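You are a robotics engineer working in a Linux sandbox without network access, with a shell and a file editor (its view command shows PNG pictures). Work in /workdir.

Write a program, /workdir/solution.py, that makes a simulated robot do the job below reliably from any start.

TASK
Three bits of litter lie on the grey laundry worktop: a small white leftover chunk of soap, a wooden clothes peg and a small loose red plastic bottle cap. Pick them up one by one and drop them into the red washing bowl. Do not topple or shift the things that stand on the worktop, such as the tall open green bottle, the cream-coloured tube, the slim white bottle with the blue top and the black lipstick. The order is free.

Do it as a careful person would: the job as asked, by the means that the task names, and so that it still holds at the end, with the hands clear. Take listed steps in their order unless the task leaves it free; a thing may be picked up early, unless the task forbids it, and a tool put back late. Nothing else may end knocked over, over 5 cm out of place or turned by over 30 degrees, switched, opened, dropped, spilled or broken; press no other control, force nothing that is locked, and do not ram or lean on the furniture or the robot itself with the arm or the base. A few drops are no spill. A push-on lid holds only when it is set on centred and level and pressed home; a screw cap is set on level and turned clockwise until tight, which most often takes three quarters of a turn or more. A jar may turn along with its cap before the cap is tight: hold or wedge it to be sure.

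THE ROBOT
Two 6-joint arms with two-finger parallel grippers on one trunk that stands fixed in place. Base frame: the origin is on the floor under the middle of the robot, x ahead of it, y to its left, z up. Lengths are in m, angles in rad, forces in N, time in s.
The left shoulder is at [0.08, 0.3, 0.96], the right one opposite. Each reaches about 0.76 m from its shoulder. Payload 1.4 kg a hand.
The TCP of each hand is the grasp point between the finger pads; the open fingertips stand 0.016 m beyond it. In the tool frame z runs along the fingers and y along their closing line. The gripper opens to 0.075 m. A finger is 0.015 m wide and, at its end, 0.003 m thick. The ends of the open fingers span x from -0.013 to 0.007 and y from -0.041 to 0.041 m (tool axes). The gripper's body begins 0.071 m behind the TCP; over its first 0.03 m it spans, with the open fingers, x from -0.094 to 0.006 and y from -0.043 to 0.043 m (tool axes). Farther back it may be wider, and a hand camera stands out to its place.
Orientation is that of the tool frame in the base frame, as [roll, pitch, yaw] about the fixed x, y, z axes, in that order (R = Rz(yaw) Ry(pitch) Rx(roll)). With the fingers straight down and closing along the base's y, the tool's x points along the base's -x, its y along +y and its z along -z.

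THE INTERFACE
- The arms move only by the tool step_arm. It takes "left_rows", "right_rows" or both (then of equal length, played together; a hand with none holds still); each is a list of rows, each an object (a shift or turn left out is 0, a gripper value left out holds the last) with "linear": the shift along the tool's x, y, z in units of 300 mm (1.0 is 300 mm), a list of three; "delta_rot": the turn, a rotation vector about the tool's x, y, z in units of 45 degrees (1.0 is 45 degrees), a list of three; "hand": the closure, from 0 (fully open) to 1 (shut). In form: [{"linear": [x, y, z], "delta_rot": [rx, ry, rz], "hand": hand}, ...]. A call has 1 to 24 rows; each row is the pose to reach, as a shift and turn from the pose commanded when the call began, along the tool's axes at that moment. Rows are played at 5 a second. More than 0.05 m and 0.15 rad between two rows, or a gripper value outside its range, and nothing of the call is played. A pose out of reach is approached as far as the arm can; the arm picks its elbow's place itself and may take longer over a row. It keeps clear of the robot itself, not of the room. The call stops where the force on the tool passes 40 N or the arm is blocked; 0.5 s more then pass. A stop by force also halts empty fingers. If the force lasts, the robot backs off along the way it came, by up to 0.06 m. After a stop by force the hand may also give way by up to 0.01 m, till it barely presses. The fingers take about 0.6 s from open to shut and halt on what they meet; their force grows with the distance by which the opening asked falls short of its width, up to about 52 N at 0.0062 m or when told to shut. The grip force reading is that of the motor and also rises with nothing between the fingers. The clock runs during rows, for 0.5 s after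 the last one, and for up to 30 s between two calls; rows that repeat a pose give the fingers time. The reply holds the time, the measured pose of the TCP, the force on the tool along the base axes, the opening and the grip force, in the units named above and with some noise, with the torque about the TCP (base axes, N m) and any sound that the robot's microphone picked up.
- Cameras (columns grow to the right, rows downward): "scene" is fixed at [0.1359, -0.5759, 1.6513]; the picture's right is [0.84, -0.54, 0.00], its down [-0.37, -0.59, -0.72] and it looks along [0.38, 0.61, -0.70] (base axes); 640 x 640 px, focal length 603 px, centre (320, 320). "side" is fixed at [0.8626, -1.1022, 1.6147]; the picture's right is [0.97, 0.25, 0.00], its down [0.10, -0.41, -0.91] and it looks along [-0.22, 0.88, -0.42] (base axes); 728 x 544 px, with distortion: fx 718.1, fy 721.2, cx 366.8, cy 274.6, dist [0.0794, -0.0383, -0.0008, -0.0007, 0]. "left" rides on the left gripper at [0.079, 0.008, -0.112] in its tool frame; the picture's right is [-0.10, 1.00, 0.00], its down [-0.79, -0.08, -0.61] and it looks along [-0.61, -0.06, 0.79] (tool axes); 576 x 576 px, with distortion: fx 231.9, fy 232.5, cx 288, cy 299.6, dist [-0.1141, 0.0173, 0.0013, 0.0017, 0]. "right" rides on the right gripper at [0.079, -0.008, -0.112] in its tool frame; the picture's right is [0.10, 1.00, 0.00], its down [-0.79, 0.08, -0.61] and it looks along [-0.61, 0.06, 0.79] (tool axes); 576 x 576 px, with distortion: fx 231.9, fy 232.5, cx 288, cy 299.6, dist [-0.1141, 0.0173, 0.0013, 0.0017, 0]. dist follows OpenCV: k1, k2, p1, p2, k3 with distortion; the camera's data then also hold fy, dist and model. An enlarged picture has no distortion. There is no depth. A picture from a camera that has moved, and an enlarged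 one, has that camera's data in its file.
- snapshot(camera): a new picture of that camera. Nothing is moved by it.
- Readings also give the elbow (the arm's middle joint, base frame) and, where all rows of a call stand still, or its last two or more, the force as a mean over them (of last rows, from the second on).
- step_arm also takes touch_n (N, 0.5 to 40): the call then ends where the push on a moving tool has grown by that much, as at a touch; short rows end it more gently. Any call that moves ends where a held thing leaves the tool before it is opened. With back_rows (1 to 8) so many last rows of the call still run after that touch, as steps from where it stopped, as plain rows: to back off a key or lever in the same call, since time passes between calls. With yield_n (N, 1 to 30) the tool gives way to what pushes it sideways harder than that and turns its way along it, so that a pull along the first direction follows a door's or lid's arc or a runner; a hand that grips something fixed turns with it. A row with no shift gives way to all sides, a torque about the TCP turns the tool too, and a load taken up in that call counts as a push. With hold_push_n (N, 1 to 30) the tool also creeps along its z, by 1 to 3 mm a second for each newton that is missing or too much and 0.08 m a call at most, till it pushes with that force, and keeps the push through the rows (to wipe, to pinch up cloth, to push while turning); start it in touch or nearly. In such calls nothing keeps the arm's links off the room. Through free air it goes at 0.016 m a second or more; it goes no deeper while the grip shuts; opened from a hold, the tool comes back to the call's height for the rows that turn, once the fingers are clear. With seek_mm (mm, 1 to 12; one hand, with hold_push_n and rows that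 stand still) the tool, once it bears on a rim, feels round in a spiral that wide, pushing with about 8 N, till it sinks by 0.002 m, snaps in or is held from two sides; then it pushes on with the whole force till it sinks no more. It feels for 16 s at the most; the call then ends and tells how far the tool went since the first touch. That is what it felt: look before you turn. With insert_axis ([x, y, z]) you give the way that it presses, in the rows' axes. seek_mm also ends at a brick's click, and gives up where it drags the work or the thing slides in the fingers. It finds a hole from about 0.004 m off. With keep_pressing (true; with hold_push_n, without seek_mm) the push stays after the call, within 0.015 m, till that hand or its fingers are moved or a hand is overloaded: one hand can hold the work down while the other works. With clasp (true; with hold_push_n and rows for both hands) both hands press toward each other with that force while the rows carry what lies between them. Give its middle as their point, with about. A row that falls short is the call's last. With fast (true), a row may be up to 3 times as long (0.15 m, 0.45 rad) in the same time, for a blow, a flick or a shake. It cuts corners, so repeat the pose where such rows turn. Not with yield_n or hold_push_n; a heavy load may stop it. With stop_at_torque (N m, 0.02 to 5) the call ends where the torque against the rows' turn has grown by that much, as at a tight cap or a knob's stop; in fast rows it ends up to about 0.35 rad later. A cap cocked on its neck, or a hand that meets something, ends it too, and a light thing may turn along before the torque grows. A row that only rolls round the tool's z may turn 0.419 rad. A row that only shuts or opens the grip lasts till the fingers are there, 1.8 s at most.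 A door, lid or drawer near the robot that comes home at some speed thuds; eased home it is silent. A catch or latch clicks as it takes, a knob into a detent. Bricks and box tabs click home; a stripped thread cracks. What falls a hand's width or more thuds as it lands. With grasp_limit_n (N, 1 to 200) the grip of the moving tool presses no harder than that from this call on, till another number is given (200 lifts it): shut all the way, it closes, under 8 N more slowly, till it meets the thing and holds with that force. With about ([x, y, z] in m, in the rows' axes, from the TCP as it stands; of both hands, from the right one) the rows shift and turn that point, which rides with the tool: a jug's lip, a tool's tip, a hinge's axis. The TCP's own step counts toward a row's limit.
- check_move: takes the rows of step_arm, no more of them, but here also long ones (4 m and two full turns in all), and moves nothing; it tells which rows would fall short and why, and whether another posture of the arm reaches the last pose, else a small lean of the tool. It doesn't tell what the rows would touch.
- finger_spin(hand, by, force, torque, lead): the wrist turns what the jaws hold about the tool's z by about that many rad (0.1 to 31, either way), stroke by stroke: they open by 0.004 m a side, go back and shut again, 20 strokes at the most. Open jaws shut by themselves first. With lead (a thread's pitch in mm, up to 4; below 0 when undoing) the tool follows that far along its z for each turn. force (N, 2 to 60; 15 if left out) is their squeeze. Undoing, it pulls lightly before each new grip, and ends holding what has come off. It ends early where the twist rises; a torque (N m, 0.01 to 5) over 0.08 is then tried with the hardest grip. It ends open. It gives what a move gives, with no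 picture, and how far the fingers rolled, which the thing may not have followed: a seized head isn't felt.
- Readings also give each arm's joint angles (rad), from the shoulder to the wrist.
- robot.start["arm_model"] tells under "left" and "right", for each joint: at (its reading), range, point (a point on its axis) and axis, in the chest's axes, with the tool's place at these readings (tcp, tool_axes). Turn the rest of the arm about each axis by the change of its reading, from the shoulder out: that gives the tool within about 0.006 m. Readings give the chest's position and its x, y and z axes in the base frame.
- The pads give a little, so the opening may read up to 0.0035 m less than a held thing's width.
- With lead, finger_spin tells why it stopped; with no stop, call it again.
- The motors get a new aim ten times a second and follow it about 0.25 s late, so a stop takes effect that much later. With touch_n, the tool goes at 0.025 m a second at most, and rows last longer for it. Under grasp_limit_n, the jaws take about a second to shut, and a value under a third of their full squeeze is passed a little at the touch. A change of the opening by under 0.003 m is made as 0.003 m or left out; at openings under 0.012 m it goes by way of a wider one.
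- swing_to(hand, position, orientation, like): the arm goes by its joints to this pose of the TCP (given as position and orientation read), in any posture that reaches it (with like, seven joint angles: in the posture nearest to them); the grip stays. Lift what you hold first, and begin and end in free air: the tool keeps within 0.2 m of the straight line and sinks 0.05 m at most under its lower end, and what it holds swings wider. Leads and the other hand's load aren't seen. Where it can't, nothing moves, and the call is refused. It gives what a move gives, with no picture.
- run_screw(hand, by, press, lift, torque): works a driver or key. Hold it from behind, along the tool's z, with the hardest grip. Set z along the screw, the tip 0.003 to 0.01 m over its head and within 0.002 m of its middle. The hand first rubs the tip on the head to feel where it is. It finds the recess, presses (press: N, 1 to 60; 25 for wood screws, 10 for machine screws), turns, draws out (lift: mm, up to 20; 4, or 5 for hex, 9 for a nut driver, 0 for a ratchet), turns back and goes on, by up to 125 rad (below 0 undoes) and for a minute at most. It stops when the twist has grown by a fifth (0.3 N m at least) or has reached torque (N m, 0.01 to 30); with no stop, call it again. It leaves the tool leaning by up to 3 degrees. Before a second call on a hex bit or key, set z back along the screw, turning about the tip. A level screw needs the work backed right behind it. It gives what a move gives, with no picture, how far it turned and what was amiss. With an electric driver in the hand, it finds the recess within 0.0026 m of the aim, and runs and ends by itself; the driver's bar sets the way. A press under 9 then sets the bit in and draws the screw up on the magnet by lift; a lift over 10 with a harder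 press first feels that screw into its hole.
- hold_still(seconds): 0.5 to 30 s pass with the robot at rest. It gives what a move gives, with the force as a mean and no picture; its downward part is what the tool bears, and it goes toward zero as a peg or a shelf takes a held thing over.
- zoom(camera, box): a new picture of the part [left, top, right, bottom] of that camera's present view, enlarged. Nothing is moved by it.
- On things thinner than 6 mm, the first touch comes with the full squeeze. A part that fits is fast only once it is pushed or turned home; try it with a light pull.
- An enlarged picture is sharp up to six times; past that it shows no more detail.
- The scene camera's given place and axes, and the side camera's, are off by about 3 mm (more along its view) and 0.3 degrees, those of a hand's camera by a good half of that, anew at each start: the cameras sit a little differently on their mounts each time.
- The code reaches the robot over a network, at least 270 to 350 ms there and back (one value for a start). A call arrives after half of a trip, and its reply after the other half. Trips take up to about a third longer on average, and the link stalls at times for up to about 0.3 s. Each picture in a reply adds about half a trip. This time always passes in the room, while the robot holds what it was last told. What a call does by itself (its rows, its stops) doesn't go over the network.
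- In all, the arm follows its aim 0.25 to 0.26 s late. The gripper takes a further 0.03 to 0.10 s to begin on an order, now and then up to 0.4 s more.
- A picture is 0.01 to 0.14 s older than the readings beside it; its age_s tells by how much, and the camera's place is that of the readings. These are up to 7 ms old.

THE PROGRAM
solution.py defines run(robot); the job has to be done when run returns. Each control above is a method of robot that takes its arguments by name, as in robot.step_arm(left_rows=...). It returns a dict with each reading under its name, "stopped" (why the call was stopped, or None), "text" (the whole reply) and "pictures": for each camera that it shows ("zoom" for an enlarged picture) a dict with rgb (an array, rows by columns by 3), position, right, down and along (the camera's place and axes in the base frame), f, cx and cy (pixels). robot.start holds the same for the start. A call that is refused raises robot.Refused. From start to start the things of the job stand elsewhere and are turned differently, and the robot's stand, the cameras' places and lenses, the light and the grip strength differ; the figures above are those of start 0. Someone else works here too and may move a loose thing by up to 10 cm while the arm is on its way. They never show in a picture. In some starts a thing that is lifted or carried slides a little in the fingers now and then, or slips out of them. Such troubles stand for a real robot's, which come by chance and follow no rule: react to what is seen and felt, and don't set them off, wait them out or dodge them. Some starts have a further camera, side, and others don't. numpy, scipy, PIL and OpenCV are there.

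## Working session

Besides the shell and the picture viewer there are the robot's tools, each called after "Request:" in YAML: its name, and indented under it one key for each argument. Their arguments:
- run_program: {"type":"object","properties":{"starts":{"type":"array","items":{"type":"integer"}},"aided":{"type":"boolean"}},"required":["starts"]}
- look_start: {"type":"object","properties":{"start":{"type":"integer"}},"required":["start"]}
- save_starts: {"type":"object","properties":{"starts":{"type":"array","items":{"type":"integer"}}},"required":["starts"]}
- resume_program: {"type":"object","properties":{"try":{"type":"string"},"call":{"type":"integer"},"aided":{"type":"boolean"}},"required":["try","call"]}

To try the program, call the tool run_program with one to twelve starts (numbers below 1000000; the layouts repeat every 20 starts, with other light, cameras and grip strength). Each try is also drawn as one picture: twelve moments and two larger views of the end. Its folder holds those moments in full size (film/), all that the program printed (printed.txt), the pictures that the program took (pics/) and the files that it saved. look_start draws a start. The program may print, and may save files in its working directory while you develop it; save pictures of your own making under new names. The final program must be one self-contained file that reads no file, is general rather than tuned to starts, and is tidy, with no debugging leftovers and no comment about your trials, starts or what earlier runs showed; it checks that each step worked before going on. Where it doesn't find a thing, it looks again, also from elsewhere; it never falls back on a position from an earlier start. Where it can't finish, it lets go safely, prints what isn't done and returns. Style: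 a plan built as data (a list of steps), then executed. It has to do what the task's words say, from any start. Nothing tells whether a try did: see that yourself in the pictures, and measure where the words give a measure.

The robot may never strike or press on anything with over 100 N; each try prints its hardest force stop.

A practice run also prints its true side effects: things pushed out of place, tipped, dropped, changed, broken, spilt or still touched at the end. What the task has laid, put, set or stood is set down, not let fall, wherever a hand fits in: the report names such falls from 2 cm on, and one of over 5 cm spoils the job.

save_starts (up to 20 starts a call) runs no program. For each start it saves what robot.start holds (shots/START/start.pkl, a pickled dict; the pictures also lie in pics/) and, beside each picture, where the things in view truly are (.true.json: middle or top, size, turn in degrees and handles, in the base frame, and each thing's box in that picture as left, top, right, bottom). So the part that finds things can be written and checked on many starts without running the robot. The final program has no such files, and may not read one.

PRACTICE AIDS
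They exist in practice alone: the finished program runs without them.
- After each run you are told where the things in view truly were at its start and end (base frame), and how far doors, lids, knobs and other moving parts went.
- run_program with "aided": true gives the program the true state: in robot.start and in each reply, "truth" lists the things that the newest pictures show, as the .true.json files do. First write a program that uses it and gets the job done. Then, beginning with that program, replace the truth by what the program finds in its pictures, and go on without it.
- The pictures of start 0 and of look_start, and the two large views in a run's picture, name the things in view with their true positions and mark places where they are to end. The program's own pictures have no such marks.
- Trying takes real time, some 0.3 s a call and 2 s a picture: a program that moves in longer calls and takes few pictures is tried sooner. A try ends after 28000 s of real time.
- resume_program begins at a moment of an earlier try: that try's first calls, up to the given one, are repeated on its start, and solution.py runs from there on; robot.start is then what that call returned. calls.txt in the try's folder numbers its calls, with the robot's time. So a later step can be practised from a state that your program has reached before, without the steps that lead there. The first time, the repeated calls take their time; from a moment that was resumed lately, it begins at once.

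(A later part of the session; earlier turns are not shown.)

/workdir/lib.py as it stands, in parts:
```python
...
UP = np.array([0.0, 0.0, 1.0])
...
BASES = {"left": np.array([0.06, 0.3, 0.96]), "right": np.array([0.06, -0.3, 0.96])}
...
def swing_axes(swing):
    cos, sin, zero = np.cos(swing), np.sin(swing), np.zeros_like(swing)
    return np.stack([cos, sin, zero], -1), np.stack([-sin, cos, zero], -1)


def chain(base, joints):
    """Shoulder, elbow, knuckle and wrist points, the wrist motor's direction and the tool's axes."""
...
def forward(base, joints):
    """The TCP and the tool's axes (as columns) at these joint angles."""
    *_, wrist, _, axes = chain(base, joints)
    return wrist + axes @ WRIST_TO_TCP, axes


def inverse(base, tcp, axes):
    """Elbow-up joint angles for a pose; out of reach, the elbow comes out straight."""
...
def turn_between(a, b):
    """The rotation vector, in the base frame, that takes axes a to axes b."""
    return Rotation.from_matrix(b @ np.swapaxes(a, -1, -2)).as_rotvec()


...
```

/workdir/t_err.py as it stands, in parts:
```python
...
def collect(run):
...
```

View /workdir/runs/011_start1/film.png

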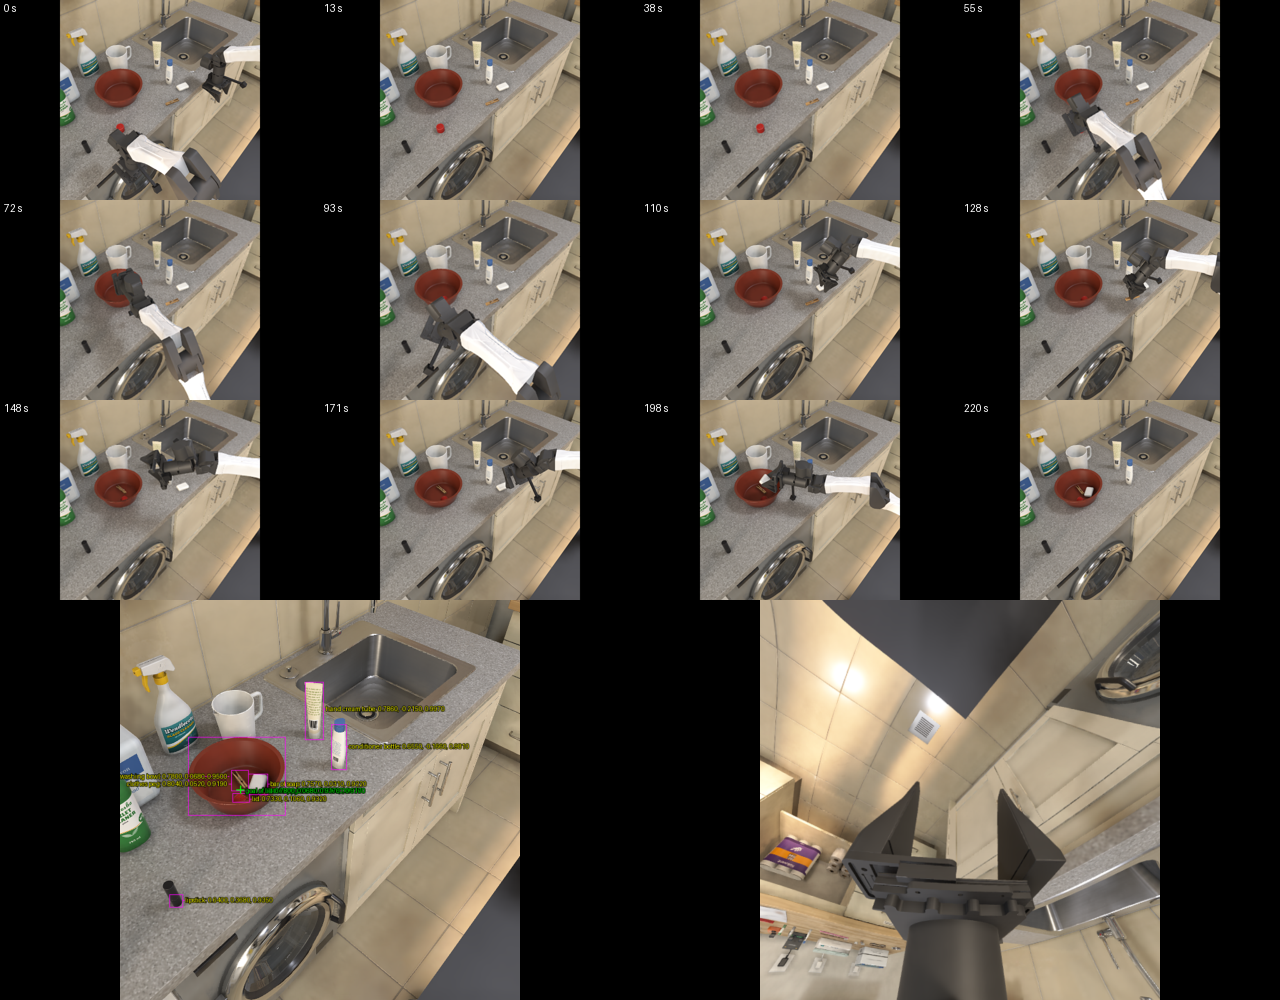

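```bash
cd /workdir; cat t_err.py; grep -E "reg|carry|TRUTH (cap|peg|soap)|peek" runs/011_start4/debug.txt | cut -c1-200
```

```text
import sys,glob,json,pickle,os
from lib import *
np.set_printoptions(precision=1,suppress=True,linewidth=220,floatmode='fixed',sign=' ')
def pic(f):
    c=json.load(open(f[:-4]+'.json')); c['rgb']=cv2.imread(f)[...,::-1]; return c
MOUNT={}
def collect(run):
    cache=f'/tmp/err_{os.path.basename(run)}.pkl'
    if os.path.exists(cache): return pickle.load(open(cache,'rb'))
    fs=sorted(f for f in glob.glob(run+'/pics/*.png')); 
    ref=View(pic([f for f in fs if 'scene' in f][1])); edge=find_edge(ref); out=[]
    for f in fs:
        side='left' if 'left' in f else 'right' if 'right' in f else None
        if not side or '/000_' in f: continue
        v=View(pic(f)); s=1 if side=='left' else -1
        M=Rotation.from_matrix(np.column_stack([[-0.1*s,1,0],[-0.79,-0.08*s,-0.61],[-0.61,-0.06*s,0.79]])).as_matrix(); m=np.array([0.079,0.008*s,-0.112])
        R=v.axes@M.T; p=v.position-R@m
        if register(v,ref,edge,(0.06,0.012)):
            R2=v.axes@M.T; p2=v.position-R2@m; out.append((side,os.path.basename(f),p,R,p2,R2))
    pickle.dump(out,open(cache,'wb')); return out
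if __name__=='__main__':
  for run in sys.argv[1:]:
    print(run)
    for side,f,p,R,p2,R2 in sorted(collect(run),key=lambda o:o[0]):
        q=inverse(BASES[side],p,R); q2=inverse(BASES[side],p2,R2); w=turn_between(R,R2)
        print(f[:5],'q',' '.join('%5.2f'%x for x in q),'| dp',1000*(p2-p),'rot',np.degrees(w),'tool',np.degrees(w@R),'| dq',np.degrees(q2-q))
[0]       TRUTH soap [533.0, -197.0, 918.0] -102.0 0 
[0]       TRUTH peg [533.0, 113.0, 915.0] -64.0 0 
[0]       TRUTH cap [570.0, 230.0, 924.0] 180.0 0 
[6]    reg True h 373.0 d [-4.4, -9.8, -2.7] [-0.1, 0.0, 0.3]
[8]    reg True h 258.0 d [-6.8, -1.4, 2.2] [0.4, -5.3, -2.7]
[11]    reg True h 257.0 d [-0.6, 7.1, 0.2] [-0.5, -1.1, -2.7]
[14]    reg True h 147.0 d [3.3, 4.1, -4.6] [-0.2, -0.1, 0.2]
[18]    reg True h 115.0 d [0.2, -0.5, 0.8] [-0.0, -0.0, -0.1]
[23]       TRUTH cap [569.0, 231.0, 959.0] 180.0 2 moved 35
[24]    reg True h 102.0 d [-1.2, -0.6, 0.5] [0.0, 0.1, -0.1]
[27]       TRUTH cap [687.0, 101.0, 1058.0] -161.0 43 moved 202
[28]    reg False h 93.0 d [0.0, 0.0, 0.0] [0.0, 0.0, 0.0]
[28]    reg False h 93.0 d [0.0, 0.0, 0.0] [0.0, 0.0, 0.0]
[30] carry cap t70 left tcp [697.0, 97.0, 1052.0] lean 76 gap 34.7 elbow 0.87/0.73 lead [2.0, -2.0, -7.0] load [699.0, 96.0, 1047.0] 
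[31]       TRUTH cap [700.0, 97.0, 928.0] -169.0 0 moved 131
[34]    reg True h 332.0 d [-16.1, -3.2, 7.4] [0.2, 0.2, 0.3]
[35]    reg True h 339.0 d [-1.6, -0.9, 0.9] [0.2, -0.1, 0.1]
[35]    peek [725.0, 86.0] 0.78 {'scarlet': 13.3, 'wood': 0.0, 'white': 0.0}
[42]    reg True h 120.0 d [18.8, 2.8, -9.4] [0.0, -0.1, 0.1]
[43]    reg True h 111.0 d [0.7, 0.1, -0.4] [-0.0, -0.0, -0.0]
[47]    reg True h 101.0 d [0.6, -1.5, 0.4] [-0.0, -0.1, -0.0]
[51]       TRUTH peg [532.0, 113.0, 952.0] -66.0 3 moved 37
[52]    reg True h 95.0 d [-1.1, -1.2, 1.1] [0.1, 0.1, -0.0]
[55]       TRUTH peg [689.0, 98.0, 1073.0] -24.0 39 moved 199
[56]       TRUTH peg [699.0, 99.0, 1065.0] -19.0 41 moved 13
[57]    reg False h 97.0 d [0.0, 0.0, 0.0] [0.0, 0.0, 0.0]
[57]    reg False h 97.0 d [0.0, 0.0, 0.0] [0.0, 0.0, 0.0]
[59] carry peg t130 left tcp [699.0, 96.0, 1058.0] lean 77 gap 11.2 elbow 0.85/0.73 lead [2.0, -1.0, -8.0] load [713.0, 90.0, 1053.0] 
[60]       TRUTH peg [696.0, 101.0, 947.0] -21.0 0 moved 118
[63]    reg True h 330.0 d [-15.5, 0.4, 8.8] [-0.2, 0.4, -0.2]
[64]    reg True h 339.0 d [-1.4, -0.5, 0.5] [0.1, -0.1, -0.0]
[64]    peek [725.0, 87.0] 0.76 {'scarlet': 4.1, 'wood': 9.1, 'white': 0.0}
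[70]    reg True h 105.0 d [0.5, -0.3, 1.8] [0.1, -0.3, 0.2]
[74]    reg True h 80.0 d [-1.3, 1.8, -0.0] [0.1, 0.0, 0.2]
[80]       TRUTH soap [531.0, -196.0, 952.0] -102.0 2 moved 34
[81]    reg True h 79.0 d [0.3, -0.3, -0.5] [-0.1, 0.1, -0.1]
[84]       TRUTH soap [652.0, 65.0, 1059.0] -67.0 38 moved 307
[85]       TRUTH soap [695.0, 76.0, 1036.0] -60.0 46 moved 50
[86]    reg False h 48.0 d [0.0, 0.0, 0.0] [0.0, 0.0, 0.0]
[86]    reg False h 48.0 d [0.0, 0.0, 0.0] [0.0, 0.0, 0.0]
[88] carry soap t189 right tcp [691.0, 67.0, 1039.0] lean 91 gap 61.6 elbow 0.70/0.72 lead [3.0, 0.0, 4.0] load [700.0, 71.0, 1036.0] 
[89]       TRUTH soap [687.0, 76.0, 922.0] 26.0 0 moved 114
[89]       TRUTH peg [761.0, 103.0, 919.0] 17.0 180 moved 71
[89]       TRUTH cap [736.0, 152.0, 928.0] -174.0 0 moved 66
[92]    reg True h 328.0 d [-5.0, -4.6, -5.7] [-0.1, 0.7, -0.4]
[93]    reg True h 323.0 d [-0.2, -0.0, 0.0] [-0.1, 0.1, -0.0]
[93]    peek [724.0, 87.0] 0.73 {'scarlet': 20.2, 'wood': 10.4, 'white': 15.3}
```

```bash
cd /workdir; grep -E "reg|carry|TRUTH (cap|peg|soap)|peek" runs/011_start8/debug.txt | cut -c1-200
```

```text
[0]       TRUTH soap [604.0, -172.0, 918.0] 3.0 0 
[0]       TRUTH peg [571.0, -33.0, 915.0] 50.0 0 
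[0]       TRUTH cap [570.0, 149.0, 924.0] 180.0 0 
[6]    reg True h 550.0 d [0.9, -5.5, -2.8] [-0.1, 0.1, -0.3]
[8]    reg True h 258.0 d [1.8, -1.5, -3.4] [0.2, 0.4, -0.6]
[11]    reg True h 256.0 d [-1.4, -2.4, 1.6] [-1.9, -0.9, 0.6]
[15]    reg True h 147.0 d [-0.9, -1.0, 1.1] [0.2, -0.0, 0.2]
[19]    reg True h 117.0 d [-0.1, 0.2, 0.4] [0.0, -0.0, -0.0]
[26]       TRUTH cap [569.0, 149.0, 961.0] -180.0 3 moved 37
[27]    reg True h 105.0 d [0.8, -0.4, -1.8] [-0.0, -0.1, -0.1]
[30]       TRUTH cap [701.0, 24.0, 1048.0] -148.0 48 moved 202
[31]    reg False h 78.0 d [0.0, 0.0, 0.0] [0.0, 0.0, 0.0]
[31]    reg False h 78.0 d [0.0, 0.0, 0.0] [0.0, 0.0, 0.0]
[33] carry cap t76 left tcp [697.0, 19.0, 1047.0] lean 80 gap 34.7 elbow 0.78/0.79 lead [0.0, -2.0, -9.0] load [701.0, 18.0, 1049.0] 
[34]       TRUTH cap [688.0, 29.0, 932.0] -113.0 90 moved 117
[36]    reg True h 330.0 d [0.9, -0.2, -1.4] [0.4, 0.3, 0.0]
[36]    peek [728.0, 5.0] 0.79 {'scarlet': 15.3, 'wood': 0.0, 'white': 0.0}
[43]    reg True h 120.0 d [1.7, -0.6, -0.6] [-0.3, 0.0, -0.2]
[47]    reg True h 81.0 d [0.4, -0.3, -0.0] [-0.1, -0.0, 0.1]
[52]       TRUTH peg [571.0, -32.0, 962.0] 51.0 0 moved 47
[53]    reg True h 89.0 d [0.0, 0.2, -0.5] [-0.1, 0.1, 0.1]
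[56]       TRUTH peg [663.0, 17.0, 1076.0] 28.0 30 moved 154
[57]       TRUTH peg [702.0, 4.0, 1045.0] 25.0 34 moved 51
[58]    reg False h 84.0 d [0.0, 0.0, 0.0] [0.0, 0.0, 0.0]
[58]    reg False h 84.0 d [0.0, 0.0, 0.0] [0.0, 0.0, 0.0]
[60] carry peg t135 right tcp [698.0, -6.0, 1053.0] lean 80 gap 11.2 elbow 0.68/0.67 lead [3.0, -1.0, -5.0] load [715.0, -0.0, 1050.0] 
[61]       TRUTH peg [736.0, -38.0, 919.0] 63.0 0 moved 137
[61]       TRUTH cap [692.0, 58.0, 932.0] -106.0 90 moved 29
[63]    reg True h 328.0 d [-2.5, 4.2, 0.6] [-0.3, 0.1, 0.5]
[63]    peek [727.0, 5.0] 0.77 {'scarlet': 19.9, 'wood': 10.8, 'white': 0.0}
[69]    reg True h 83.0 d [0.6, -3.3, 2.1] [0.4, -0.4, -0.2]
[73]    reg True h 48.0 d [-1.1, 1.2, 0.3] [0.0, -0.1, 0.2]
[76]       TRUTH soap [606.0, -168.0, 919.0] -2.0 0 moved 5
[77]       TRUTH soap [584.0, -169.0, 948.0] -2.0 2 moved 36
[78]    reg True h 54.0 d [0.8, -1.5, -0.6] [0.0, 0.1, -0.2]
[81]       TRUTH soap [709.0, 6.0, 1034.0] 26.0 23 moved 232
[82]    reg False h 71.0 d [0.0, 0.0, 0.0] [0.0, 0.0, 0.0]
[82]    reg False h 71.0 d [0.0, 0.0, 0.0] [0.0, 0.0, 0.0]
[84] carry soap t188 right tcp [687.0, -12.0, 1037.0] lean 79 gap 40.1 elbow 0.82/0.79 lead [4.0, 0.0, 3.0] load [713.0, -2.0, 1037.0] 
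[85]       TRUTH soap [731.0, 21.0, 922.0] -6.0 0 moved 115
[85]       TRUTH cap [708.0, 66.0, 932.0] -62.0 90 moved 18
[87]    reg True h 326.0 d [-0.0, 4.3, -1.5] [-0.4, 0.1, 0.2]
[87]    peek [727.0, 5.0] 0.73 {'scarlet': 23.3, 'wood': 11.1, 'white': 3.7}
```

```bash
cd /workdir; python3 t_err.py runs/011_start1 runs/011_start4 runs/011_start8
```

```text
runs/011_start1
011_l q -0.27  0.19  0.86  1.41  0.07 -0.10 | dp [-3.1 -5.7 11.4] rot [-0.8 -4.8 -2.1] tool [ 1.4 -4.9  1.6] | dq [-0.8 -4.6  5.3 -5.7 -0.4  1.3]
021_l q -0.15  0.55  0.93  1.06  0.00 -0.02 | dp [-1.9 -2.1  9.9] rot [-0.4 -5.0 -2.0] tool [ 1.0 -5.0  1.9] | dq [-0.1 -5.3  7.9 -7.6 -0.8  1.7]
025_l q -0.16  0.66  0.87  0.99  0.01 -0.02 | dp [-2.5 -1.6 10.1] rot [-0.4 -4.9 -2.1] tool [ 1.0 -4.9  1.9] | dq [-0.1 -5.6  8.9 -8.2 -0.9  1.8]
033_l q -0.17  0.71  0.81  0.95  0.02 -0.03 | dp [-2.8 -2.0 10.7] rot [-0.3 -4.9 -2.1] tool [ 1.0 -4.9  1.9] | dq [-0.1 -5.7  9.3 -8.5 -0.9  1.8]
046_l q -0.42  0.64  0.54  0.88  0.03  1.76 | dp [-12.4  -6.7  19.4] rot [-0.6 -5.0 -1.7] tool [-4.9  0.1  2.0] | dq [-1.0 -6.3 10.2 -8.8  0.0  1.7]
047_l q -0.42  0.64  0.54  0.88  0.03  1.76 | dp [-12.3  -6.6  19.3] rot [-0.6 -5.0 -1.7] tool [-4.9  0.1  2.0] | dq [-1.0 -6.3 10.2 -8.8 -0.0  1.7]
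016_r q  0.27  0.18  0.87  1.40 -0.06  0.10 | dp [  1.8  -8.4 -12.1] rot [-2.0  4.8 -0.7] tool [ 1.5  5.0 -0.2] | dq [-1.0  4.6 -5.2  5.7 -0.4 -0.6]
057_r q  0.28  0.53  0.87  1.20  0.46 -0.73 | dp [  1.5  -9.3 -11.0] rot [-2.5  4.9 -0.6] tool [-2.3  4.4  2.4] | dq [-0.8  5.9 -8.8  8.7 -0.8 -0.7]
061_r q  0.33  0.63  0.86  1.10  0.47 -0.71 | dp [  1.5 -10.0 -11.4] rot [-2.7  4.8 -0.5] tool [-2.3  4.4  2.3] | dq [-0.8  5.9 -9.3  9.2 -0.8 -0.9]
069_r q  0.36  0.67  0.83  1.02  0.43 -0.64 | dp [  1.4  -9.1 -14.1] rot [-2.9  4.8 -0.5] tool [-2.2  4.7  2.2] | dq [-0.7  5.9 -9.2  9.1 -0.8 -0.7]
082_r q  0.58  0.52  0.80  0.55  0.01 -1.79 | dp [ 12.9  -6.2 -27.7] rot [-3.3  4.5 -1.0] tool [-5.7 -0.3  0.0] | dq [-1.1  4.3 -5.4  6.8  0.0 -0.4]
083_r q  0.58  0.52  0.80  0.55  0.01 -1.79 | dp [ 13.1  -6.3 -27.7] rot [-3.3  4.6 -0.9] tool [-5.7 -0.3  0.0] | dq [-1.2  4.3 -5.5  6.8  0.1 -0.4]
090_r q  0.41  0.22  1.36  0.83 -0.43  0.53 | dp [  3.7  -9.8 -12.4] rot [-2.7  4.4 -0.6] tool [ 3.1  3.5 -2.2] | dq [-1.1  4.0 -4.4  5.0 -0.2 -1.0]
091_r q  0.41  0.22  1.36  0.83 -0.43  0.53 | dp [  3.8  -9.9 -12.4] rot [-2.7  4.3 -0.6] tool [ 3.1  3.5 -2.2] | dq [-1.2  4.0 -4.3  5.0 -0.2 -1.1]
095_r q  0.37  0.34  1.38  0.66 -0.41  0.48 | dp [  3.0  -6.4 -12.9] rot [-2.5  4.8 -0.3] tool [ 2.8  4.0 -2.3] | dq [-0.7  4.4 -5.6  6.3 -0.2 -0.7]
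101_r q  0.32  0.46  1.21  0.72 -0.36  0.43 | dp [  2.0  -5.8 -14.5] rot [-2.2  4.9 -0.4] tool [ 2.7  4.2 -2.0] | dq [-0.5  4.6 -6.1  6.6 -0.4 -0.5]
114_r q  0.58  0.51  0.81  0.54 -0.01 -1.79 | dp [ 11.9  -3.6 -27.3] rot [-3.3  4.5 -0.7] tool [-5.6 -0.5 -0.1] | dq [-0.9  4.3 -5.5  6.8  0.1 -0.3]
115_r q  0.58  0.51  0.81  0.54 -0.01 -1.79 | dp [ 11.9  -3.5 -27.1] rot [-3.3  4.5 -0.7] tool [-5.6 -0.5 -0.1] | dq [-0.9  4.3 -5.7  6.9  0.1 -0.4]
runs/011_start4
011_l q -0.26  0.19  0.86  1.41  0.06 -0.09 | dp [-5.5 -7.3 14.0] rot [ 0.4 -5.3 -2.7] tool [ 0.8 -5.1  2.9] | dq [-1.7 -4.9  5.1 -5.3  0.7  1.9]
021_l q -0.04  0.58  0.81  1.33 -0.24  0.35 | dp [-1.9 -3.0  9.7] rot [ 0.7 -5.9 -2.8] tool [-1.5 -4.8  4.2] | dq [-0.5 -6.4  9.1 -8.0 -0.2  2.5]
025_l q -0.06  0.64  0.83  1.24 -0.24  0.35 | dp [-1.8 -3.8 10.7] rot [ 0.6 -6.0 -2.9] tool [-1.4 -4.8  4.3] | dq [-0.6 -6.4  9.2 -8.1 -0.2  2.5]
033_l q -0.09  0.71  0.76  1.20 -0.21  0.31 | dp [-3.3 -4.4 10.8] rot [ 0.6 -5.8 -2.9] tool [-1.2 -4.8  4.2] | dq [-0.7 -6.8 10.4 -8.7 -0.1  2.5]
045_l q -0.40  0.65  0.51  0.90  0.00  1.74 | dp [-18.7  -7.1  18.5] rot [ 0.6 -5.4 -1.5] tool [-4.7  0.7  3.0] | dq [ -1.6  -8.3  13.7 -10.1   1.2   2.4]
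046_l q -0.40  0.65  0.51  0.90  0.00  1.74 | dp [-19.8  -8.0  19.0] rot [ 0.8 -5.6 -1.5] tool [-4.8  0.9  3.3] | dq [ -1.8  -8.5  14.1 -10.5   1.5   2.6]
056_l q -0.13  0.66  0.77  1.38 -0.57  0.84 | dp [-0.8 -4.7  8.9] rot [-0.2 -6.9 -2.4] tool [-3.2 -3.1  5.8] | dq [-0.7 -6.5  9.6 -8.7  0.0  2.2]
057_l q -0.13  0.66  0.77  1.39 -0.57  0.84 | dp [-0.9 -4.8  8.8] rot [-0.2 -6.9 -2.5] tool [-3.1 -3.1  5.8] | dq [-0.7 -6.5  9.6 -8.7 -0.0  2.3]
061_l q -0.21  0.67  0.81  1.34 -0.51  0.79 | dp [-0.4 -6.3  9.3] rot [-0.7 -6.7 -2.6] tool [-3.1 -3.3  5.6] | dq [-0.9 -6.2  9.1 -8.6  0.1  2.2]
068_l q -0.26  0.70  0.77  1.28 -0.47  0.72 | dp [-1.7 -7.4 10.1] rot [-0.8 -6.5 -2.7] tool [-2.9 -3.5  5.4] | dq [-1.1 -6.2  9.4 -8.6  0.2  2.1]
081_l q -0.39  0.62  0.57  0.87 -0.01  1.74 | dp [-18.5  -7.6  18.8] rot [ 0.6 -5.4 -1.6] tool [-4.7  0.6  3.1] | dq [-1.6 -7.7 12.5 -9.5  1.1  2.4]
082_l q -0.39  0.62  0.57  0.87 -0.01  1.74 | dp [-18.9  -7.7  18.5] rot [ 0.6 -5.5 -1.6] tool [-4.7  0.6  3.1] | dq [-1.6 -7.9 13.0 -9.8  1.2  2.4]
016_r q  0.27  0.18  0.87  1.40 -0.06  0.10 | dp [ 1.3  0.8  2.6] rot [-0.5 -1.1 -2.7] tool [ 2.2 -1.1  1.6] | dq [ 1.0 -0.3  0.2 -0.7 -2.9  2.3]
089_r q  0.40  0.17  1.49  0.85 -0.41  0.49 | dp [ 1.9  0.9  5.1] rot [-0.2 -1.9 -2.3] tool [ 1.4 -1.9  1.9] | dq [ 0.8 -0.3 -0.1 -0.4 -2.7  2.2]
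093_r q  0.35  0.24  1.52  0.70 -0.34  0.40 | dp [ 0.6  3.3  4.9] rot [-0.2 -1.7 -2.2] tool [ 1.4 -1.7  1.7] | dq [ 1.2 -0.3  0.0 -0.4 -2.7  2.3]
101_r q  0.30  0.35  1.37  0.75 -0.31  0.35 | dp [ 0.8  2.6  4.1] rot [-0.4 -1.5 -2.3] tool [ 1.6 -1.5  1.7] | dq [ 1.0 -0.3  0.0 -0.4 -2.7  2.3]
113_r q  0.60  0.54  0.75  0.69  0.05 -1.82 | dp [-4.0 -2.4 -2.2] rot [ 0.8  0.3 -2.8] tool [-0.3  2.3  1.9] | dq [ 0.9 -1.1  2.3 -1.4 -3.1  2.2]
114_r q  0.60  0.54  0.75  0.69  0.05 -1.82 | dp [-4.1 -2.4 -2.2] rot [ 0.8  0.3 -2.9] tool [-0.3  2.3  1.9] | dq [ 0.9 -1.1  2.3 -1.5 -3.1  2.2]
runs/011_start8
011_l q -0.26  0.19  0.85  1.40  0.06 -0.10 | dp [ 1.2 -2.6 -4.5] rot [ 0.2  0.4 -0.6] tool [ 0.2  0.5  0.5] | dq [-0.3  0.4  0.5 -0.4 -0.1  0.3]
022_l q -0.20  0.54  0.82  1.27 -0.25  0.41 | dp [ 0.6 -3.1 -3.5] rot [ 0.3  0.3 -0.4] tool [ 0.2  0.4  0.3] | dq [-0.4  0.6 -0.2 -0.0  0.2  0.1]
026_l q -0.22  0.61  0.84  1.16 -0.25  0.41 | dp [ 0.5 -2.8 -3.2] rot [ 0.3  0.3 -0.4] tool [ 0.2  0.4  0.4] | dq [-0.4  0.7 -0.5  0.2  0.1  0.2]
037_l q -0.25  0.67  0.79  1.13 -0.23  0.38 | dp [ 1.3 -3.4 -4.8] rot [ 0.3  0.2 -0.5] tool [ 0.2  0.3  0.5] | dq [-0.4  0.9 -0.5 -0.1  0.1  0.2]
048_l q -0.51  0.54  0.73  0.69 -0.00  1.79 | dp [ 1.7 -3.0 -7.2] rot [ 0.9  0.5 -0.3] tool [ 0.8 -0.3  0.6] | dq [-0.2  0.8 -0.2  0.2  0.1  0.5]
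016_r q  0.27  0.19  0.87  1.40 -0.06  0.10 | dp [-1.1 -2.3  2.7] rot [-1.9 -0.9  0.6] tool [ 1.2 -0.6 -1.7] | dq [ 0.5 -0.6  0.3 -0.2 -1.6 -1.4]
057_r q  0.35  0.54  0.94  1.04  0.34 -0.38 | dp [ 1.0 -3.5  1.4] rot [-1.8 -1.6  0.4] tool [ 1.6  0.4 -1.8] | dq [ 0.3 -0.7  0.7 -0.4 -1.8 -1.5]
061_r q  0.37  0.59  1.02  0.82  0.38 -0.35 | dp [ 1.2 -3.7  1.2] rot [-1.9 -1.7  0.3] tool [ 1.6  0.4 -2.0] | dq [ 0.2 -0.7  0.7 -0.4 -1.7 -1.7]
069_r q  0.41  0.74  0.74  0.95  0.35 -0.31 | dp [ 1.0 -3.5  0.4] rot [-1.9 -1.6  0.3] tool [ 1.5  0.4 -2.0] | dq [ 0.3 -0.7  0.9 -0.4 -1.7 -1.7]
081_r q  0.52  0.57  0.70  0.71  0.02 -1.76 | dp [-2.9  0.6  0.4] rot [-2.1 -1.2 -0.2] tool [-0.3  1.1 -2.2] | dq [ 0.6 -0.8  1.5 -0.7 -1.7 -1.9]
088_r q  0.43  0.29  1.45  0.62 -0.47  0.27 | dp [-1.8 -3.2  3.2] rot [-2.1 -0.5  0.3] tool [ 1.1 -0.7 -1.8] | dq [ 0.4 -0.6  0.5 -0.3 -1.5 -1.7]
092_r q  0.40  0.31  1.58  0.32 -0.42  0.22 | dp [-2.9 -1.4  3.6] rot [-2.1 -0.5  0.3] tool [ 0.9 -0.7 -1.9] | dq [ 0.6 -0.7  0.6 -0.2 -1.5 -1.7]
098_r q  0.36  0.40  1.43  0.43 -0.37  0.20 | dp [-2.1 -3.3  2.7] rot [-2.1 -0.4  0.3] tool [ 1.1 -0.5 -1.8] | dq [ 0.3 -0.6  0.7 -0.3 -1.4 -1.8]
107_r q  0.52  0.58  0.70  0.71  0.02 -1.76 | dp [-2.7  0.8  0.4] rot [-2.1 -1.2 -0.1] tool [-0.2  1.1 -2.2] | dq [ 0.6 -0.7  1.4 -0.7 -1.6 -2.0]
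```

```bash
cd /workdir; cat > t_fit.py <<'E'
from t_err import *
for run in sys.argv[1:]:
    print(run)
    for side,f,p,R,p2,R2 in sorted(collect(run),key=lambda o:o[0]):
        q=inverse(BASES[side],p,R); q2=inverse(BASES[side],p2,R2); w=turn_between(R,R2)
        out,ac=swing_axes(q[0]); F=np.array([out,ac,UP])
        c=chain(BASES[side],q); c2=chain(BASES[side],q2)
        print(f[:5],'tcp',1000*F@(p-BASES[side]),'lean %3.0f'%(180-np.degrees(q[1:4].sum())),'elb %.2f roll %5.2f'%(q[2],q[5]),'| dp',1000*F@(p2-p),'dknuckle',1000*F@(c2[2]-c[2]),'rot',np.degrees(F@w))
E
python3 t_fit.py runs/011_start1 runs/011_start4; ls runs
```

```text
runs/011_start1
011_l tcp [ 406.6    6.8  171.2] lean  39 elb 0.86 roll -0.10 | dp [-1.4 -6.3 11.4] dknuckle [-19.5  -4.0   0.5] rot [ 0.5 -4.9 -2.1]
021_l tcp [509.1  -0.5  24.1] lean  34 elb 0.93 roll -0.02 | dp [-1.6 -2.3  9.9] dknuckle [-20.6  -0.9   0.4] rot [ 0.4 -5.0 -2.0]
025_l tcp [538.9   0.3  -2.7] lean  36 elb 0.87 roll -0.02 | dp [-2.2 -2.0 10.1] dknuckle [-20.8  -0.7   0.3] rot [ 0.4 -4.9 -2.1]
033_l tcp [559.4   1.2  -3.6] lean  38 elb 0.81 roll -0.03 | dp [-2.4 -2.4 10.7] dknuckle [-20.4  -1.0   0.2] rot [ 0.5 -4.9 -2.1]
046_l tcp [ 626.1   47.5  201.2] lean  62 elb 0.54 roll  1.76 | dp [ -8.6 -11.2  19.4] dknuckle [-18.1  -7.0  -0.3] rot [ 1.5 -4.8 -1.7]
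047_l tcp [ 626.1   47.5  201.4] lean  62 elb 0.54 roll  1.76 | dp [ -8.6 -11.0  19.3] dknuckle [-18.0  -6.8  -0.3] rot [ 1.5 -4.8 -1.7]
016_r tcp [407.5  -6.1 171.3] lean  40 elb 0.87 roll  0.10 | dp [ -0.5  -8.6 -12.1] dknuckle [19.1 -5.2 -2.4] rot [-0.7  5.1 -0.7]
057_r tcp [ 496.3   48.2   50.5] lean  31 elb 0.87 roll -0.73 | dp [ -1.1  -9.3 -11.0] dknuckle [20.0 -5.6 -2.1] rot [-1.0  5.4 -0.6]
061_r tcp [ 523.5   49.2   16.3] lean  32 elb 0.86 roll -0.71 | dp [ -1.7 -10.0 -11.4] dknuckle [19.3 -6.3 -2.2] rot [-1.0  5.4 -0.5]
069_r tcp [ 544.4   46.0   14.1] lean  36 elb 0.83 roll -0.64 | dp [ -2.0  -9.0 -14.1] dknuckle [19.0 -5.4 -3.6] rot [-1.0  5.5 -0.5]
082_r tcp [628.4 -42.0 229.0] lean  73 elb 0.80 roll -1.79 | dp [  7.4 -12.3 -27.7] dknuckle [15.3 -8.0 -5.5] rot [-0.3  5.6 -1.0]
083_r tcp [628.4 -42.0 229.0] lean  73 elb 0.80 roll -1.79 | dp [  7.5 -12.4 -27.7] dknuckle [15.5 -8.3 -5.4] rot [-0.3  5.6 -0.9]
090_r tcp [458.8 -49.0  55.3] lean  42 elb 1.36 roll  0.53 | dp [ -0.5 -10.5 -12.4] dknuckle [17.7 -7.0 -2.8] rot [-0.7  5.1 -0.6]
091_r tcp [458.8 -49.0  55.3] lean  42 elb 1.36 roll  0.53 | dp [ -0.5 -10.6 -12.4] dknuckle [17.6 -7.1 -2.8] rot [-0.7  5.0 -0.6]
095_r tcp [491.6 -48.1  13.8] lean  43 elb 1.38 roll  0.48 | dp [  0.5  -7.0 -12.9] dknuckle [19.3 -4.6 -2.1] rot [-0.6  5.3 -0.3]
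101_r tcp [521.0 -41.7  13.1] lean  43 elb 1.21 roll  0.43 | dp [  0.1  -6.2 -14.5] dknuckle [19.2 -3.7 -3.7] rot [-0.6  5.3 -0.4]
114_r tcp [626.5 -43.8 232.9] lean  73 elb 0.81 roll -1.79 | dp [  8.0  -9.6 -27.3] dknuckle [15.5 -6.3 -5.2] rot [-0.3  5.6 -0.7]
115_r tcp [626.5 -43.8 232.9] lean  73 elb 0.81 roll -1.79 | dp [  8.0  -9.4 -27.1] dknuckle [15.5 -6.2 -4.9] rot [-0.3  5.6 -0.7]
runs/011_start4
011_l tcp [ 406.7    6.2  171.9] lean  39 elb 0.86 roll -0.09 | dp [-3.4 -8.5 14.0] dknuckle [-22.0  -7.9   2.5] rot [ 1.7 -5.0 -2.7]
021_l tcp [472.4 -24.6  29.9] lean  24 elb 0.81 roll  0.35 | dp [-1.8 -3.1  9.7] dknuckle [-23.8  -3.6   3.2] rot [ 0.9 -5.9 -2.8]
025_l tcp [491.5 -24.6   4.4] lean  25 elb 0.83 roll  0.35 | dp [-1.6 -3.9 10.7] dknuckle [-23.5  -4.3   3.7] rot [ 1.0 -5.9 -2.9]
033_l tcp [516.4 -21.3  -6.3] lean  27 elb 0.76 roll  0.31 | dp [-2.8 -4.7 10.8] dknuckle [-23.9  -5.0   3.3] rot [ 1.1 -5.7 -2.9]
045_l tcp [ 625.6   44.1  203.7] lean  62 elb 0.51 roll  1.74 | dp [-14.5 -13.7  18.5] dknuckle [-23.6 -10.7  -1.6] rot [ 2.6 -4.7 -1.5]
046_l tcp [ 625.6   44.1  203.9] lean  62 elb 0.51 roll  1.74 | dp [-15.1 -15.0  19.0] dknuckle [-24.5 -12.1  -1.9] rot [ 2.9 -4.9 -1.5]
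056_l tcp [477.3 -61.6  15.8] lean  19 elb 0.77 roll  0.84 | dp [-0.2 -4.8  8.9] dknuckle [-23.1  -5.0   3.3] rot [ 0.7 -6.8 -2.4]
057_l tcp [477.4 -61.6  15.8] lean  19 elb 0.77 roll  0.84 | dp [-0.3 -4.8  8.8] dknuckle [-23.1  -4.9   3.2] rot [ 0.6 -6.8 -2.5]
061_l tcp [480.9 -53.6   0.5] lean  19 elb 0.81 roll  0.79 | dp [ 0.9 -6.2  9.3] dknuckle [-22.3  -6.3   3.6] rot [ 0.7 -6.7 -2.6]
068_l tcp [498.9 -49.1  -4.9] lean  22 elb 0.77 roll  0.72 | dp [ 0.3 -7.6 10.1] dknuckle [-22.1  -7.8   3.6] rot [ 0.9 -6.5 -2.7]
081_l tcp [ 624.2   41.2  203.3] lean  62 elb 0.57 roll  1.74 | dp [-14.2 -14.1  18.8] dknuckle [-23.3 -10.7  -1.3] rot [ 2.6 -4.8 -1.6]
082_l tcp [ 624.2   41.2  203.4] lean  62 elb 0.57 roll  1.74 | dp [-14.5 -14.3  18.5] dknuckle [-23.7 -11.0  -2.0] rot [ 2.6 -4.8 -1.6]
016_r tcp [406.6  -6.1 171.0] lean  39 elb 0.87 roll  0.10 | dp [ 1.4  0.4  2.6] dknuckle [-1.5  4.9  0.6] rot [-0.7 -1.0 -2.7]
089_r tcp [423.0 -46.5  26.5] lean  36 elb 1.49 roll  0.49 | dp [ 2.1  0.1  5.1] dknuckle [-1.1  4.6  1.7] rot [-1.0 -1.7 -2.3]
093_r tcp [448.6 -39.6   1.9] lean  39 elb 1.52 roll  0.40 | dp [ 1.7  2.9  4.9] dknuckle [-1.4  6.7  1.8] rot [-0.7 -1.5 -2.2]
101_r tcp [474.8 -35.8  -3.0] lean  38 elb 1.37 roll  0.35 | dp [ 1.5  2.2  4.1] dknuckle [-1.0  6.3  1.4] rot [-0.8 -1.3 -2.3]
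113_r tcp [624.6 -34.3 207.3] lean  66 elb 0.75 roll -1.82 | dp [-4.7  0.3 -2.2] dknuckle [-3.1  6.2 -2.5] rot [ 0.8 -0.2 -2.8]
114_r tcp [624.6 -34.3 207.3] lean  66 elb 0.75 roll -1.82 | dp [-4.7  0.4 -2.2] dknuckle [-3.1  6.4 -2.5] rot [ 0.8 -0.2 -2.9]
004_start0
005_start5
005_start9
006_start0
007_start1
007_start2
007_start3
007_start4
007_start6
007_start8
008_start1
008_start2
008_start3
008_start4
008_start6
008_start8
009_start1
009_start4
009_start8
010_start1
011_start1
011_start4
011_start8
```

```bash
cd /workdir; cat > t_model.py <<'E'
from t_err import *
import itertools
runs=sorted(glob.glob('runs/00[789]_*')+glob.glob('runs/01*_*'))
data={r:collect(r) for r in runs}
def reading(base,q,e,a,frame,sag):
    off=np.concatenate([e[3:4],[0,0],e[4:7]])
    c=chain(base,q); c2=chain(base,q-off); p,R=forward(base,q); p2,R2=forward(base,q-off)
    F=np.array([*swing_axes(q[0]),UP]) if frame else np.eye(3)
    piv=c[2]+a*(p-c[2]); piv2=c2[2]+a*(p2-c2[2])
    if frame==2: 
        c3=chain(base,q-off*[0,1,1,1,1,1]); p3,_=forward(base,q-off*[0,1,1,1,1,1]); piv=piv; piv2=c3[2]+a*(p3-c3[2])
    reach=np.linalg.norm((p-base)[:2])
    return p2+(piv-piv2)-e[:3]@F+sag*(reach-0.5)*UP,R2
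def evaluate(a,frame,sag,show=False):
    res=[]
    for r,d in data.items():
        for side in BASES:
            base=BASES[side]; e=np.zeros(7); P=np.diag([0.02]*3+[0.02,0.06,0.04,0.04])**2; last=None
            for s,f,p,R,p2,R2 in d:
                if s!=side: continue
                q=inverse(base,p2,R2)
                if q[2]<0.45: continue
                def miss(e):
                    pr,Rr=reading(base,q,e,a,frame,sag); return np.concatenate([p-pr,turn_between(Rr,R)])
                m=miss(e)
                if last is not None: res.append((*m,np.linalg.norm(p2-last),q[1:4].sum()))
                last=p2
                P=P+np.diag([0.0025]*3+[0.006]*4)**2; N=np.diag([0.0005]*3+[0.003]*3)**2; b=e
                for _ in range(2):
                    H=np.column_stack([miss(e)-miss(e+n) for n in np.eye(7)*1e-5])/1e-5
                    K=P@H.T@np.linalg.inv(H@P@H.T+N); e=b+K@(miss(e)+H@(e-b))
                P=(np.eye(7)-K@H)@P
    res=np.array(res); far=res[:,6]>0.1; n=np.linalg.norm(res[:,:3],axis=1)*1000
    print('a %.2f frame %d sag %.3f'%(a,frame,sag),'far n',far.sum(),'rms',1000*np.sqrt((res[far,:3]**2).mean(0)),'med %.1f p90 %.1f max %.1f'%(np.median(n[far]),np.percentile(n[far],90),n[far].max()),'| near med %.1f p90 %.1f'%(np.median(n[~far]),np.percentile(n[~far],90)),'rot',np.degrees(np.sqrt((res[far,3:6]**2).mean(0))))
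for a,frame,sag in itertools.product([0,0.15,0.3,0.6,1],[0,1,2],[0]): evaluate(a,frame,sag)
for sag in (0.01,0.02,0.03): evaluate(0,2,sag); evaluate(0.15,2,sag)
E
time python3 t_model.py
```

```text
Traceback (most recent call last):
  File "/workdir/t_model.py", line 4, in <module>
    data={r:collect(r) for r in runs}
            ~~~~~~~^^^
  File "/workdir/t_err.py", line 11, in collect
    ref=View(pic([f for f in fs if 'scene' in f][1])); edge=find_edge(ref); out=[]
                 ~~~~~~~~~~~~~~~~~~~~~~~~~~~~~~~^^^
IndexError: list index out of range

real	0m0.449s
user	0m0.608s
sys	0m0.043s
```

```bash
cd /workdir; for r in runs/*; do echo $r $(ls $r/pics 2>/dev/null | wc -l); done; ls /tmp/err_*
```

```text
runs/004_start0 32
runs/005_start5 22
runs/005_start9 22
runs/006_start0 88
runs/007_start1 8
runs/007_start2 8
runs/007_start3 8
runs/007_start4 8
runs/007_start6 8
runs/007_start8 8
runs/008_start1 106
runs/008_start2 120
runs/008_start3 88
runs/008_start4 136
runs/008_start6 112
runs/008_start8 126
runs/009_start1 150
runs/009_start4 136
runs/009_start8 112
runs/010_start1 66
runs/011_start1 98
runs/011_start4 98
runs/011_start8 90
/tmp/err_008_start1.pkl
/tmp/err_008_start2.pkl
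/tmp/err_008_start4.pkl
/tmp/err_008_start8.pkl
/tmp/err_011_start1.pkl
/tmp/err_011_start4.pkl
/tmp/err_011_start8.pkl
```

```bash
cd /workdir; sed -i "s/runs\/00\[789\]_\*/runs\/00[89]_*/" t_model.py; time python3 t_model.py
```

```text
Traceback (most recent call last):
  File "/workdir/t_model.py", line 4, in <module>
    data={r:collect(r) for r in runs}
            ~~~~~~~^^^
  File "/workdir/t_err.py", line 11, in collect
    ref=View(pic([f for f in fs if 'scene' in f][1])); edge=find_edge(ref); out=[]
                 ~~~~~~~~~~~~~~~~~~~~~~~~~~~~~~~^^^
IndexError: list index out of range

real	0m30.105s
user	0m44.524s
sys	0m1.048s
```

```bash
cd /workdir; sed -i "s/glob.glob('runs\/01\*_\*')/glob.glob('runs\/01[1-9]_*')/" t_model.py; time python3 t_model.py
```

```text
a 0.00 frame 0 sag 0.000 far n 40 rms [ 3.3  2.6  4.7] med 2.7 p90 10.7 max 22.0 | near med 1.2 p90 2.8 rot [ 0.4  0.6  0.3]
a 0.00 frame 1 sag 0.000 far n 40 rms [ 3.2  3.4  4.8] med 4.8 p90 9.5 max 21.5 | near med 1.2 p90 2.9 rot [ 0.4  0.6  0.3]
a 0.00 frame 2 sag 0.000 far n 40 rms [ 3.3  3.7  4.7] med 5.2 p90 9.4 max 21.5 | near med 1.2 p90 2.8 rot [ 0.4  0.6  0.3]
a 0.15 frame 0 sag 0.000 far n 40 rms [ 3.9  2.6  4.1] med 2.8 p90 10.4 max 20.4 | near med 1.2 p90 2.8 rot [ 0.4  0.6  0.3]
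a 0.15 frame 1 sag 0.000 far n 40 rms [ 3.8  3.3  4.1] med 4.7 p90 9.3 max 19.9 | near med 1.2 p90 3.0 rot [ 0.4  0.6  0.3]
a 0.15 frame 2 sag 0.000 far n 40 rms [ 3.8  3.6  4.1] med 5.3 p90 9.1 max 20.0 | near med 1.3 p90 2.9 rot [ 0.4  0.6  0.3]
a 0.30 frame 0 sag 0.000 far n 40 rms [ 4.6  2.6  3.7] med 3.2 p90 10.7 max 19.1 | near med 1.2 p90 2.9 rot [ 0.4  0.6  0.3]
a 0.30 frame 1 sag 0.000 far n 40 rms [ 4.4  3.2  3.8] med 4.7 p90 9.7 max 18.7 | near med 1.2 p90 3.0 rot [ 0.4  0.6  0.3]
a 0.30 frame 2 sag 0.000 far n 40 rms [ 4.5  3.6  3.7] med 5.5 p90 9.6 max 18.7 | near med 1.3 p90 3.0 rot [ 0.4  0.6  0.3]
a 0.60 frame 0 sag 0.000 far n 40 rms [ 6.3  2.8  3.9] med 4.0 p90 13.3 max 17.8 | near med 1.2 p90 2.9 rot [ 0.4  0.6  0.3]
a 0.60 frame 1 sag 0.000 far n 40 rms [ 5.9  3.2  3.9] med 5.0 p90 12.1 max 17.5 | near med 1.2 p90 3.1 rot [ 0.4  0.6  0.3]
a 0.60 frame 2 sag 0.000 far n 40 rms [ 6.0  3.5  3.9] med 5.6 p90 12.0 max 17.5 | near med 1.3 p90 3.1 rot [ 0.4  0.6  0.3]
a 1.00 frame 0 sag 0.000 far n 40 rms [ 8.7  3.2  5.6] med 5.1 p90 19.1 max 21.6 | near med 1.3 p90 3.1 rot [ 0.4  0.6  0.3]
a 1.00 frame 1 sag 0.000 far n 40 rms [ 8.2  3.4  5.6] med 5.5 p90 18.2 max 20.6 | near med 1.2 p90 3.1 rot [ 0.4  0.6  0.3]
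a 1.00 frame 2 sag 0.000 far n 40 rms [ 8.2  3.6  5.6] med 5.9 p90 18.0 max 20.6 | near med 1.3 p90 3.1 rot [ 0.4  0.6  0.3]
a 0.00 frame 2 sag 0.010 far n 40 rms [ 3.2  3.7  4.0] med 5.2 p90 8.8 max 20.2 | near med 1.2 p90 2.8 rot [ 0.4  0.6  0.3]
a 0.15 frame 2 sag 0.010 far n 40 rms [ 3.8  3.6  3.4] med 5.1 p90 8.4 max 18.7 | near med 1.2 p90 2.8 rot [ 0.4  0.6  0.3]
a 0.00 frame 2 sag 0.020 far n 40 rms [ 3.2  3.7  3.6] med 4.9 p90 8.2 max 18.9 | near med 1.2 p90 2.8 rot [ 0.4  0.6  0.3]
a 0.15 frame 2 sag 0.020 far n 40 rms [ 3.8  3.6  3.0] med 4.7 p90 8.2 max 17.4 | near med 1.2 p90 2.8 rot [ 0.4  0.6  0.3]
a 0.00 frame 2 sag 0.030 far n 40 rms [ 3.2  3.7  3.4] med 4.9 p90 8.0 max 17.6 | near med 1.3 p90 2.8 rot [ 0.4  0.6  0.3]
a 0.15 frame 2 sag 0.030 far n 40 rms [ 3.8  3.6  3.0] med 4.2 p90 8.3 max 16.1 | near med 1.4 p90 2.8 rot [ 0.4  0.6  0.3]
real	0m49.055s
user	0m48.622s
sys	0m0.043s
```

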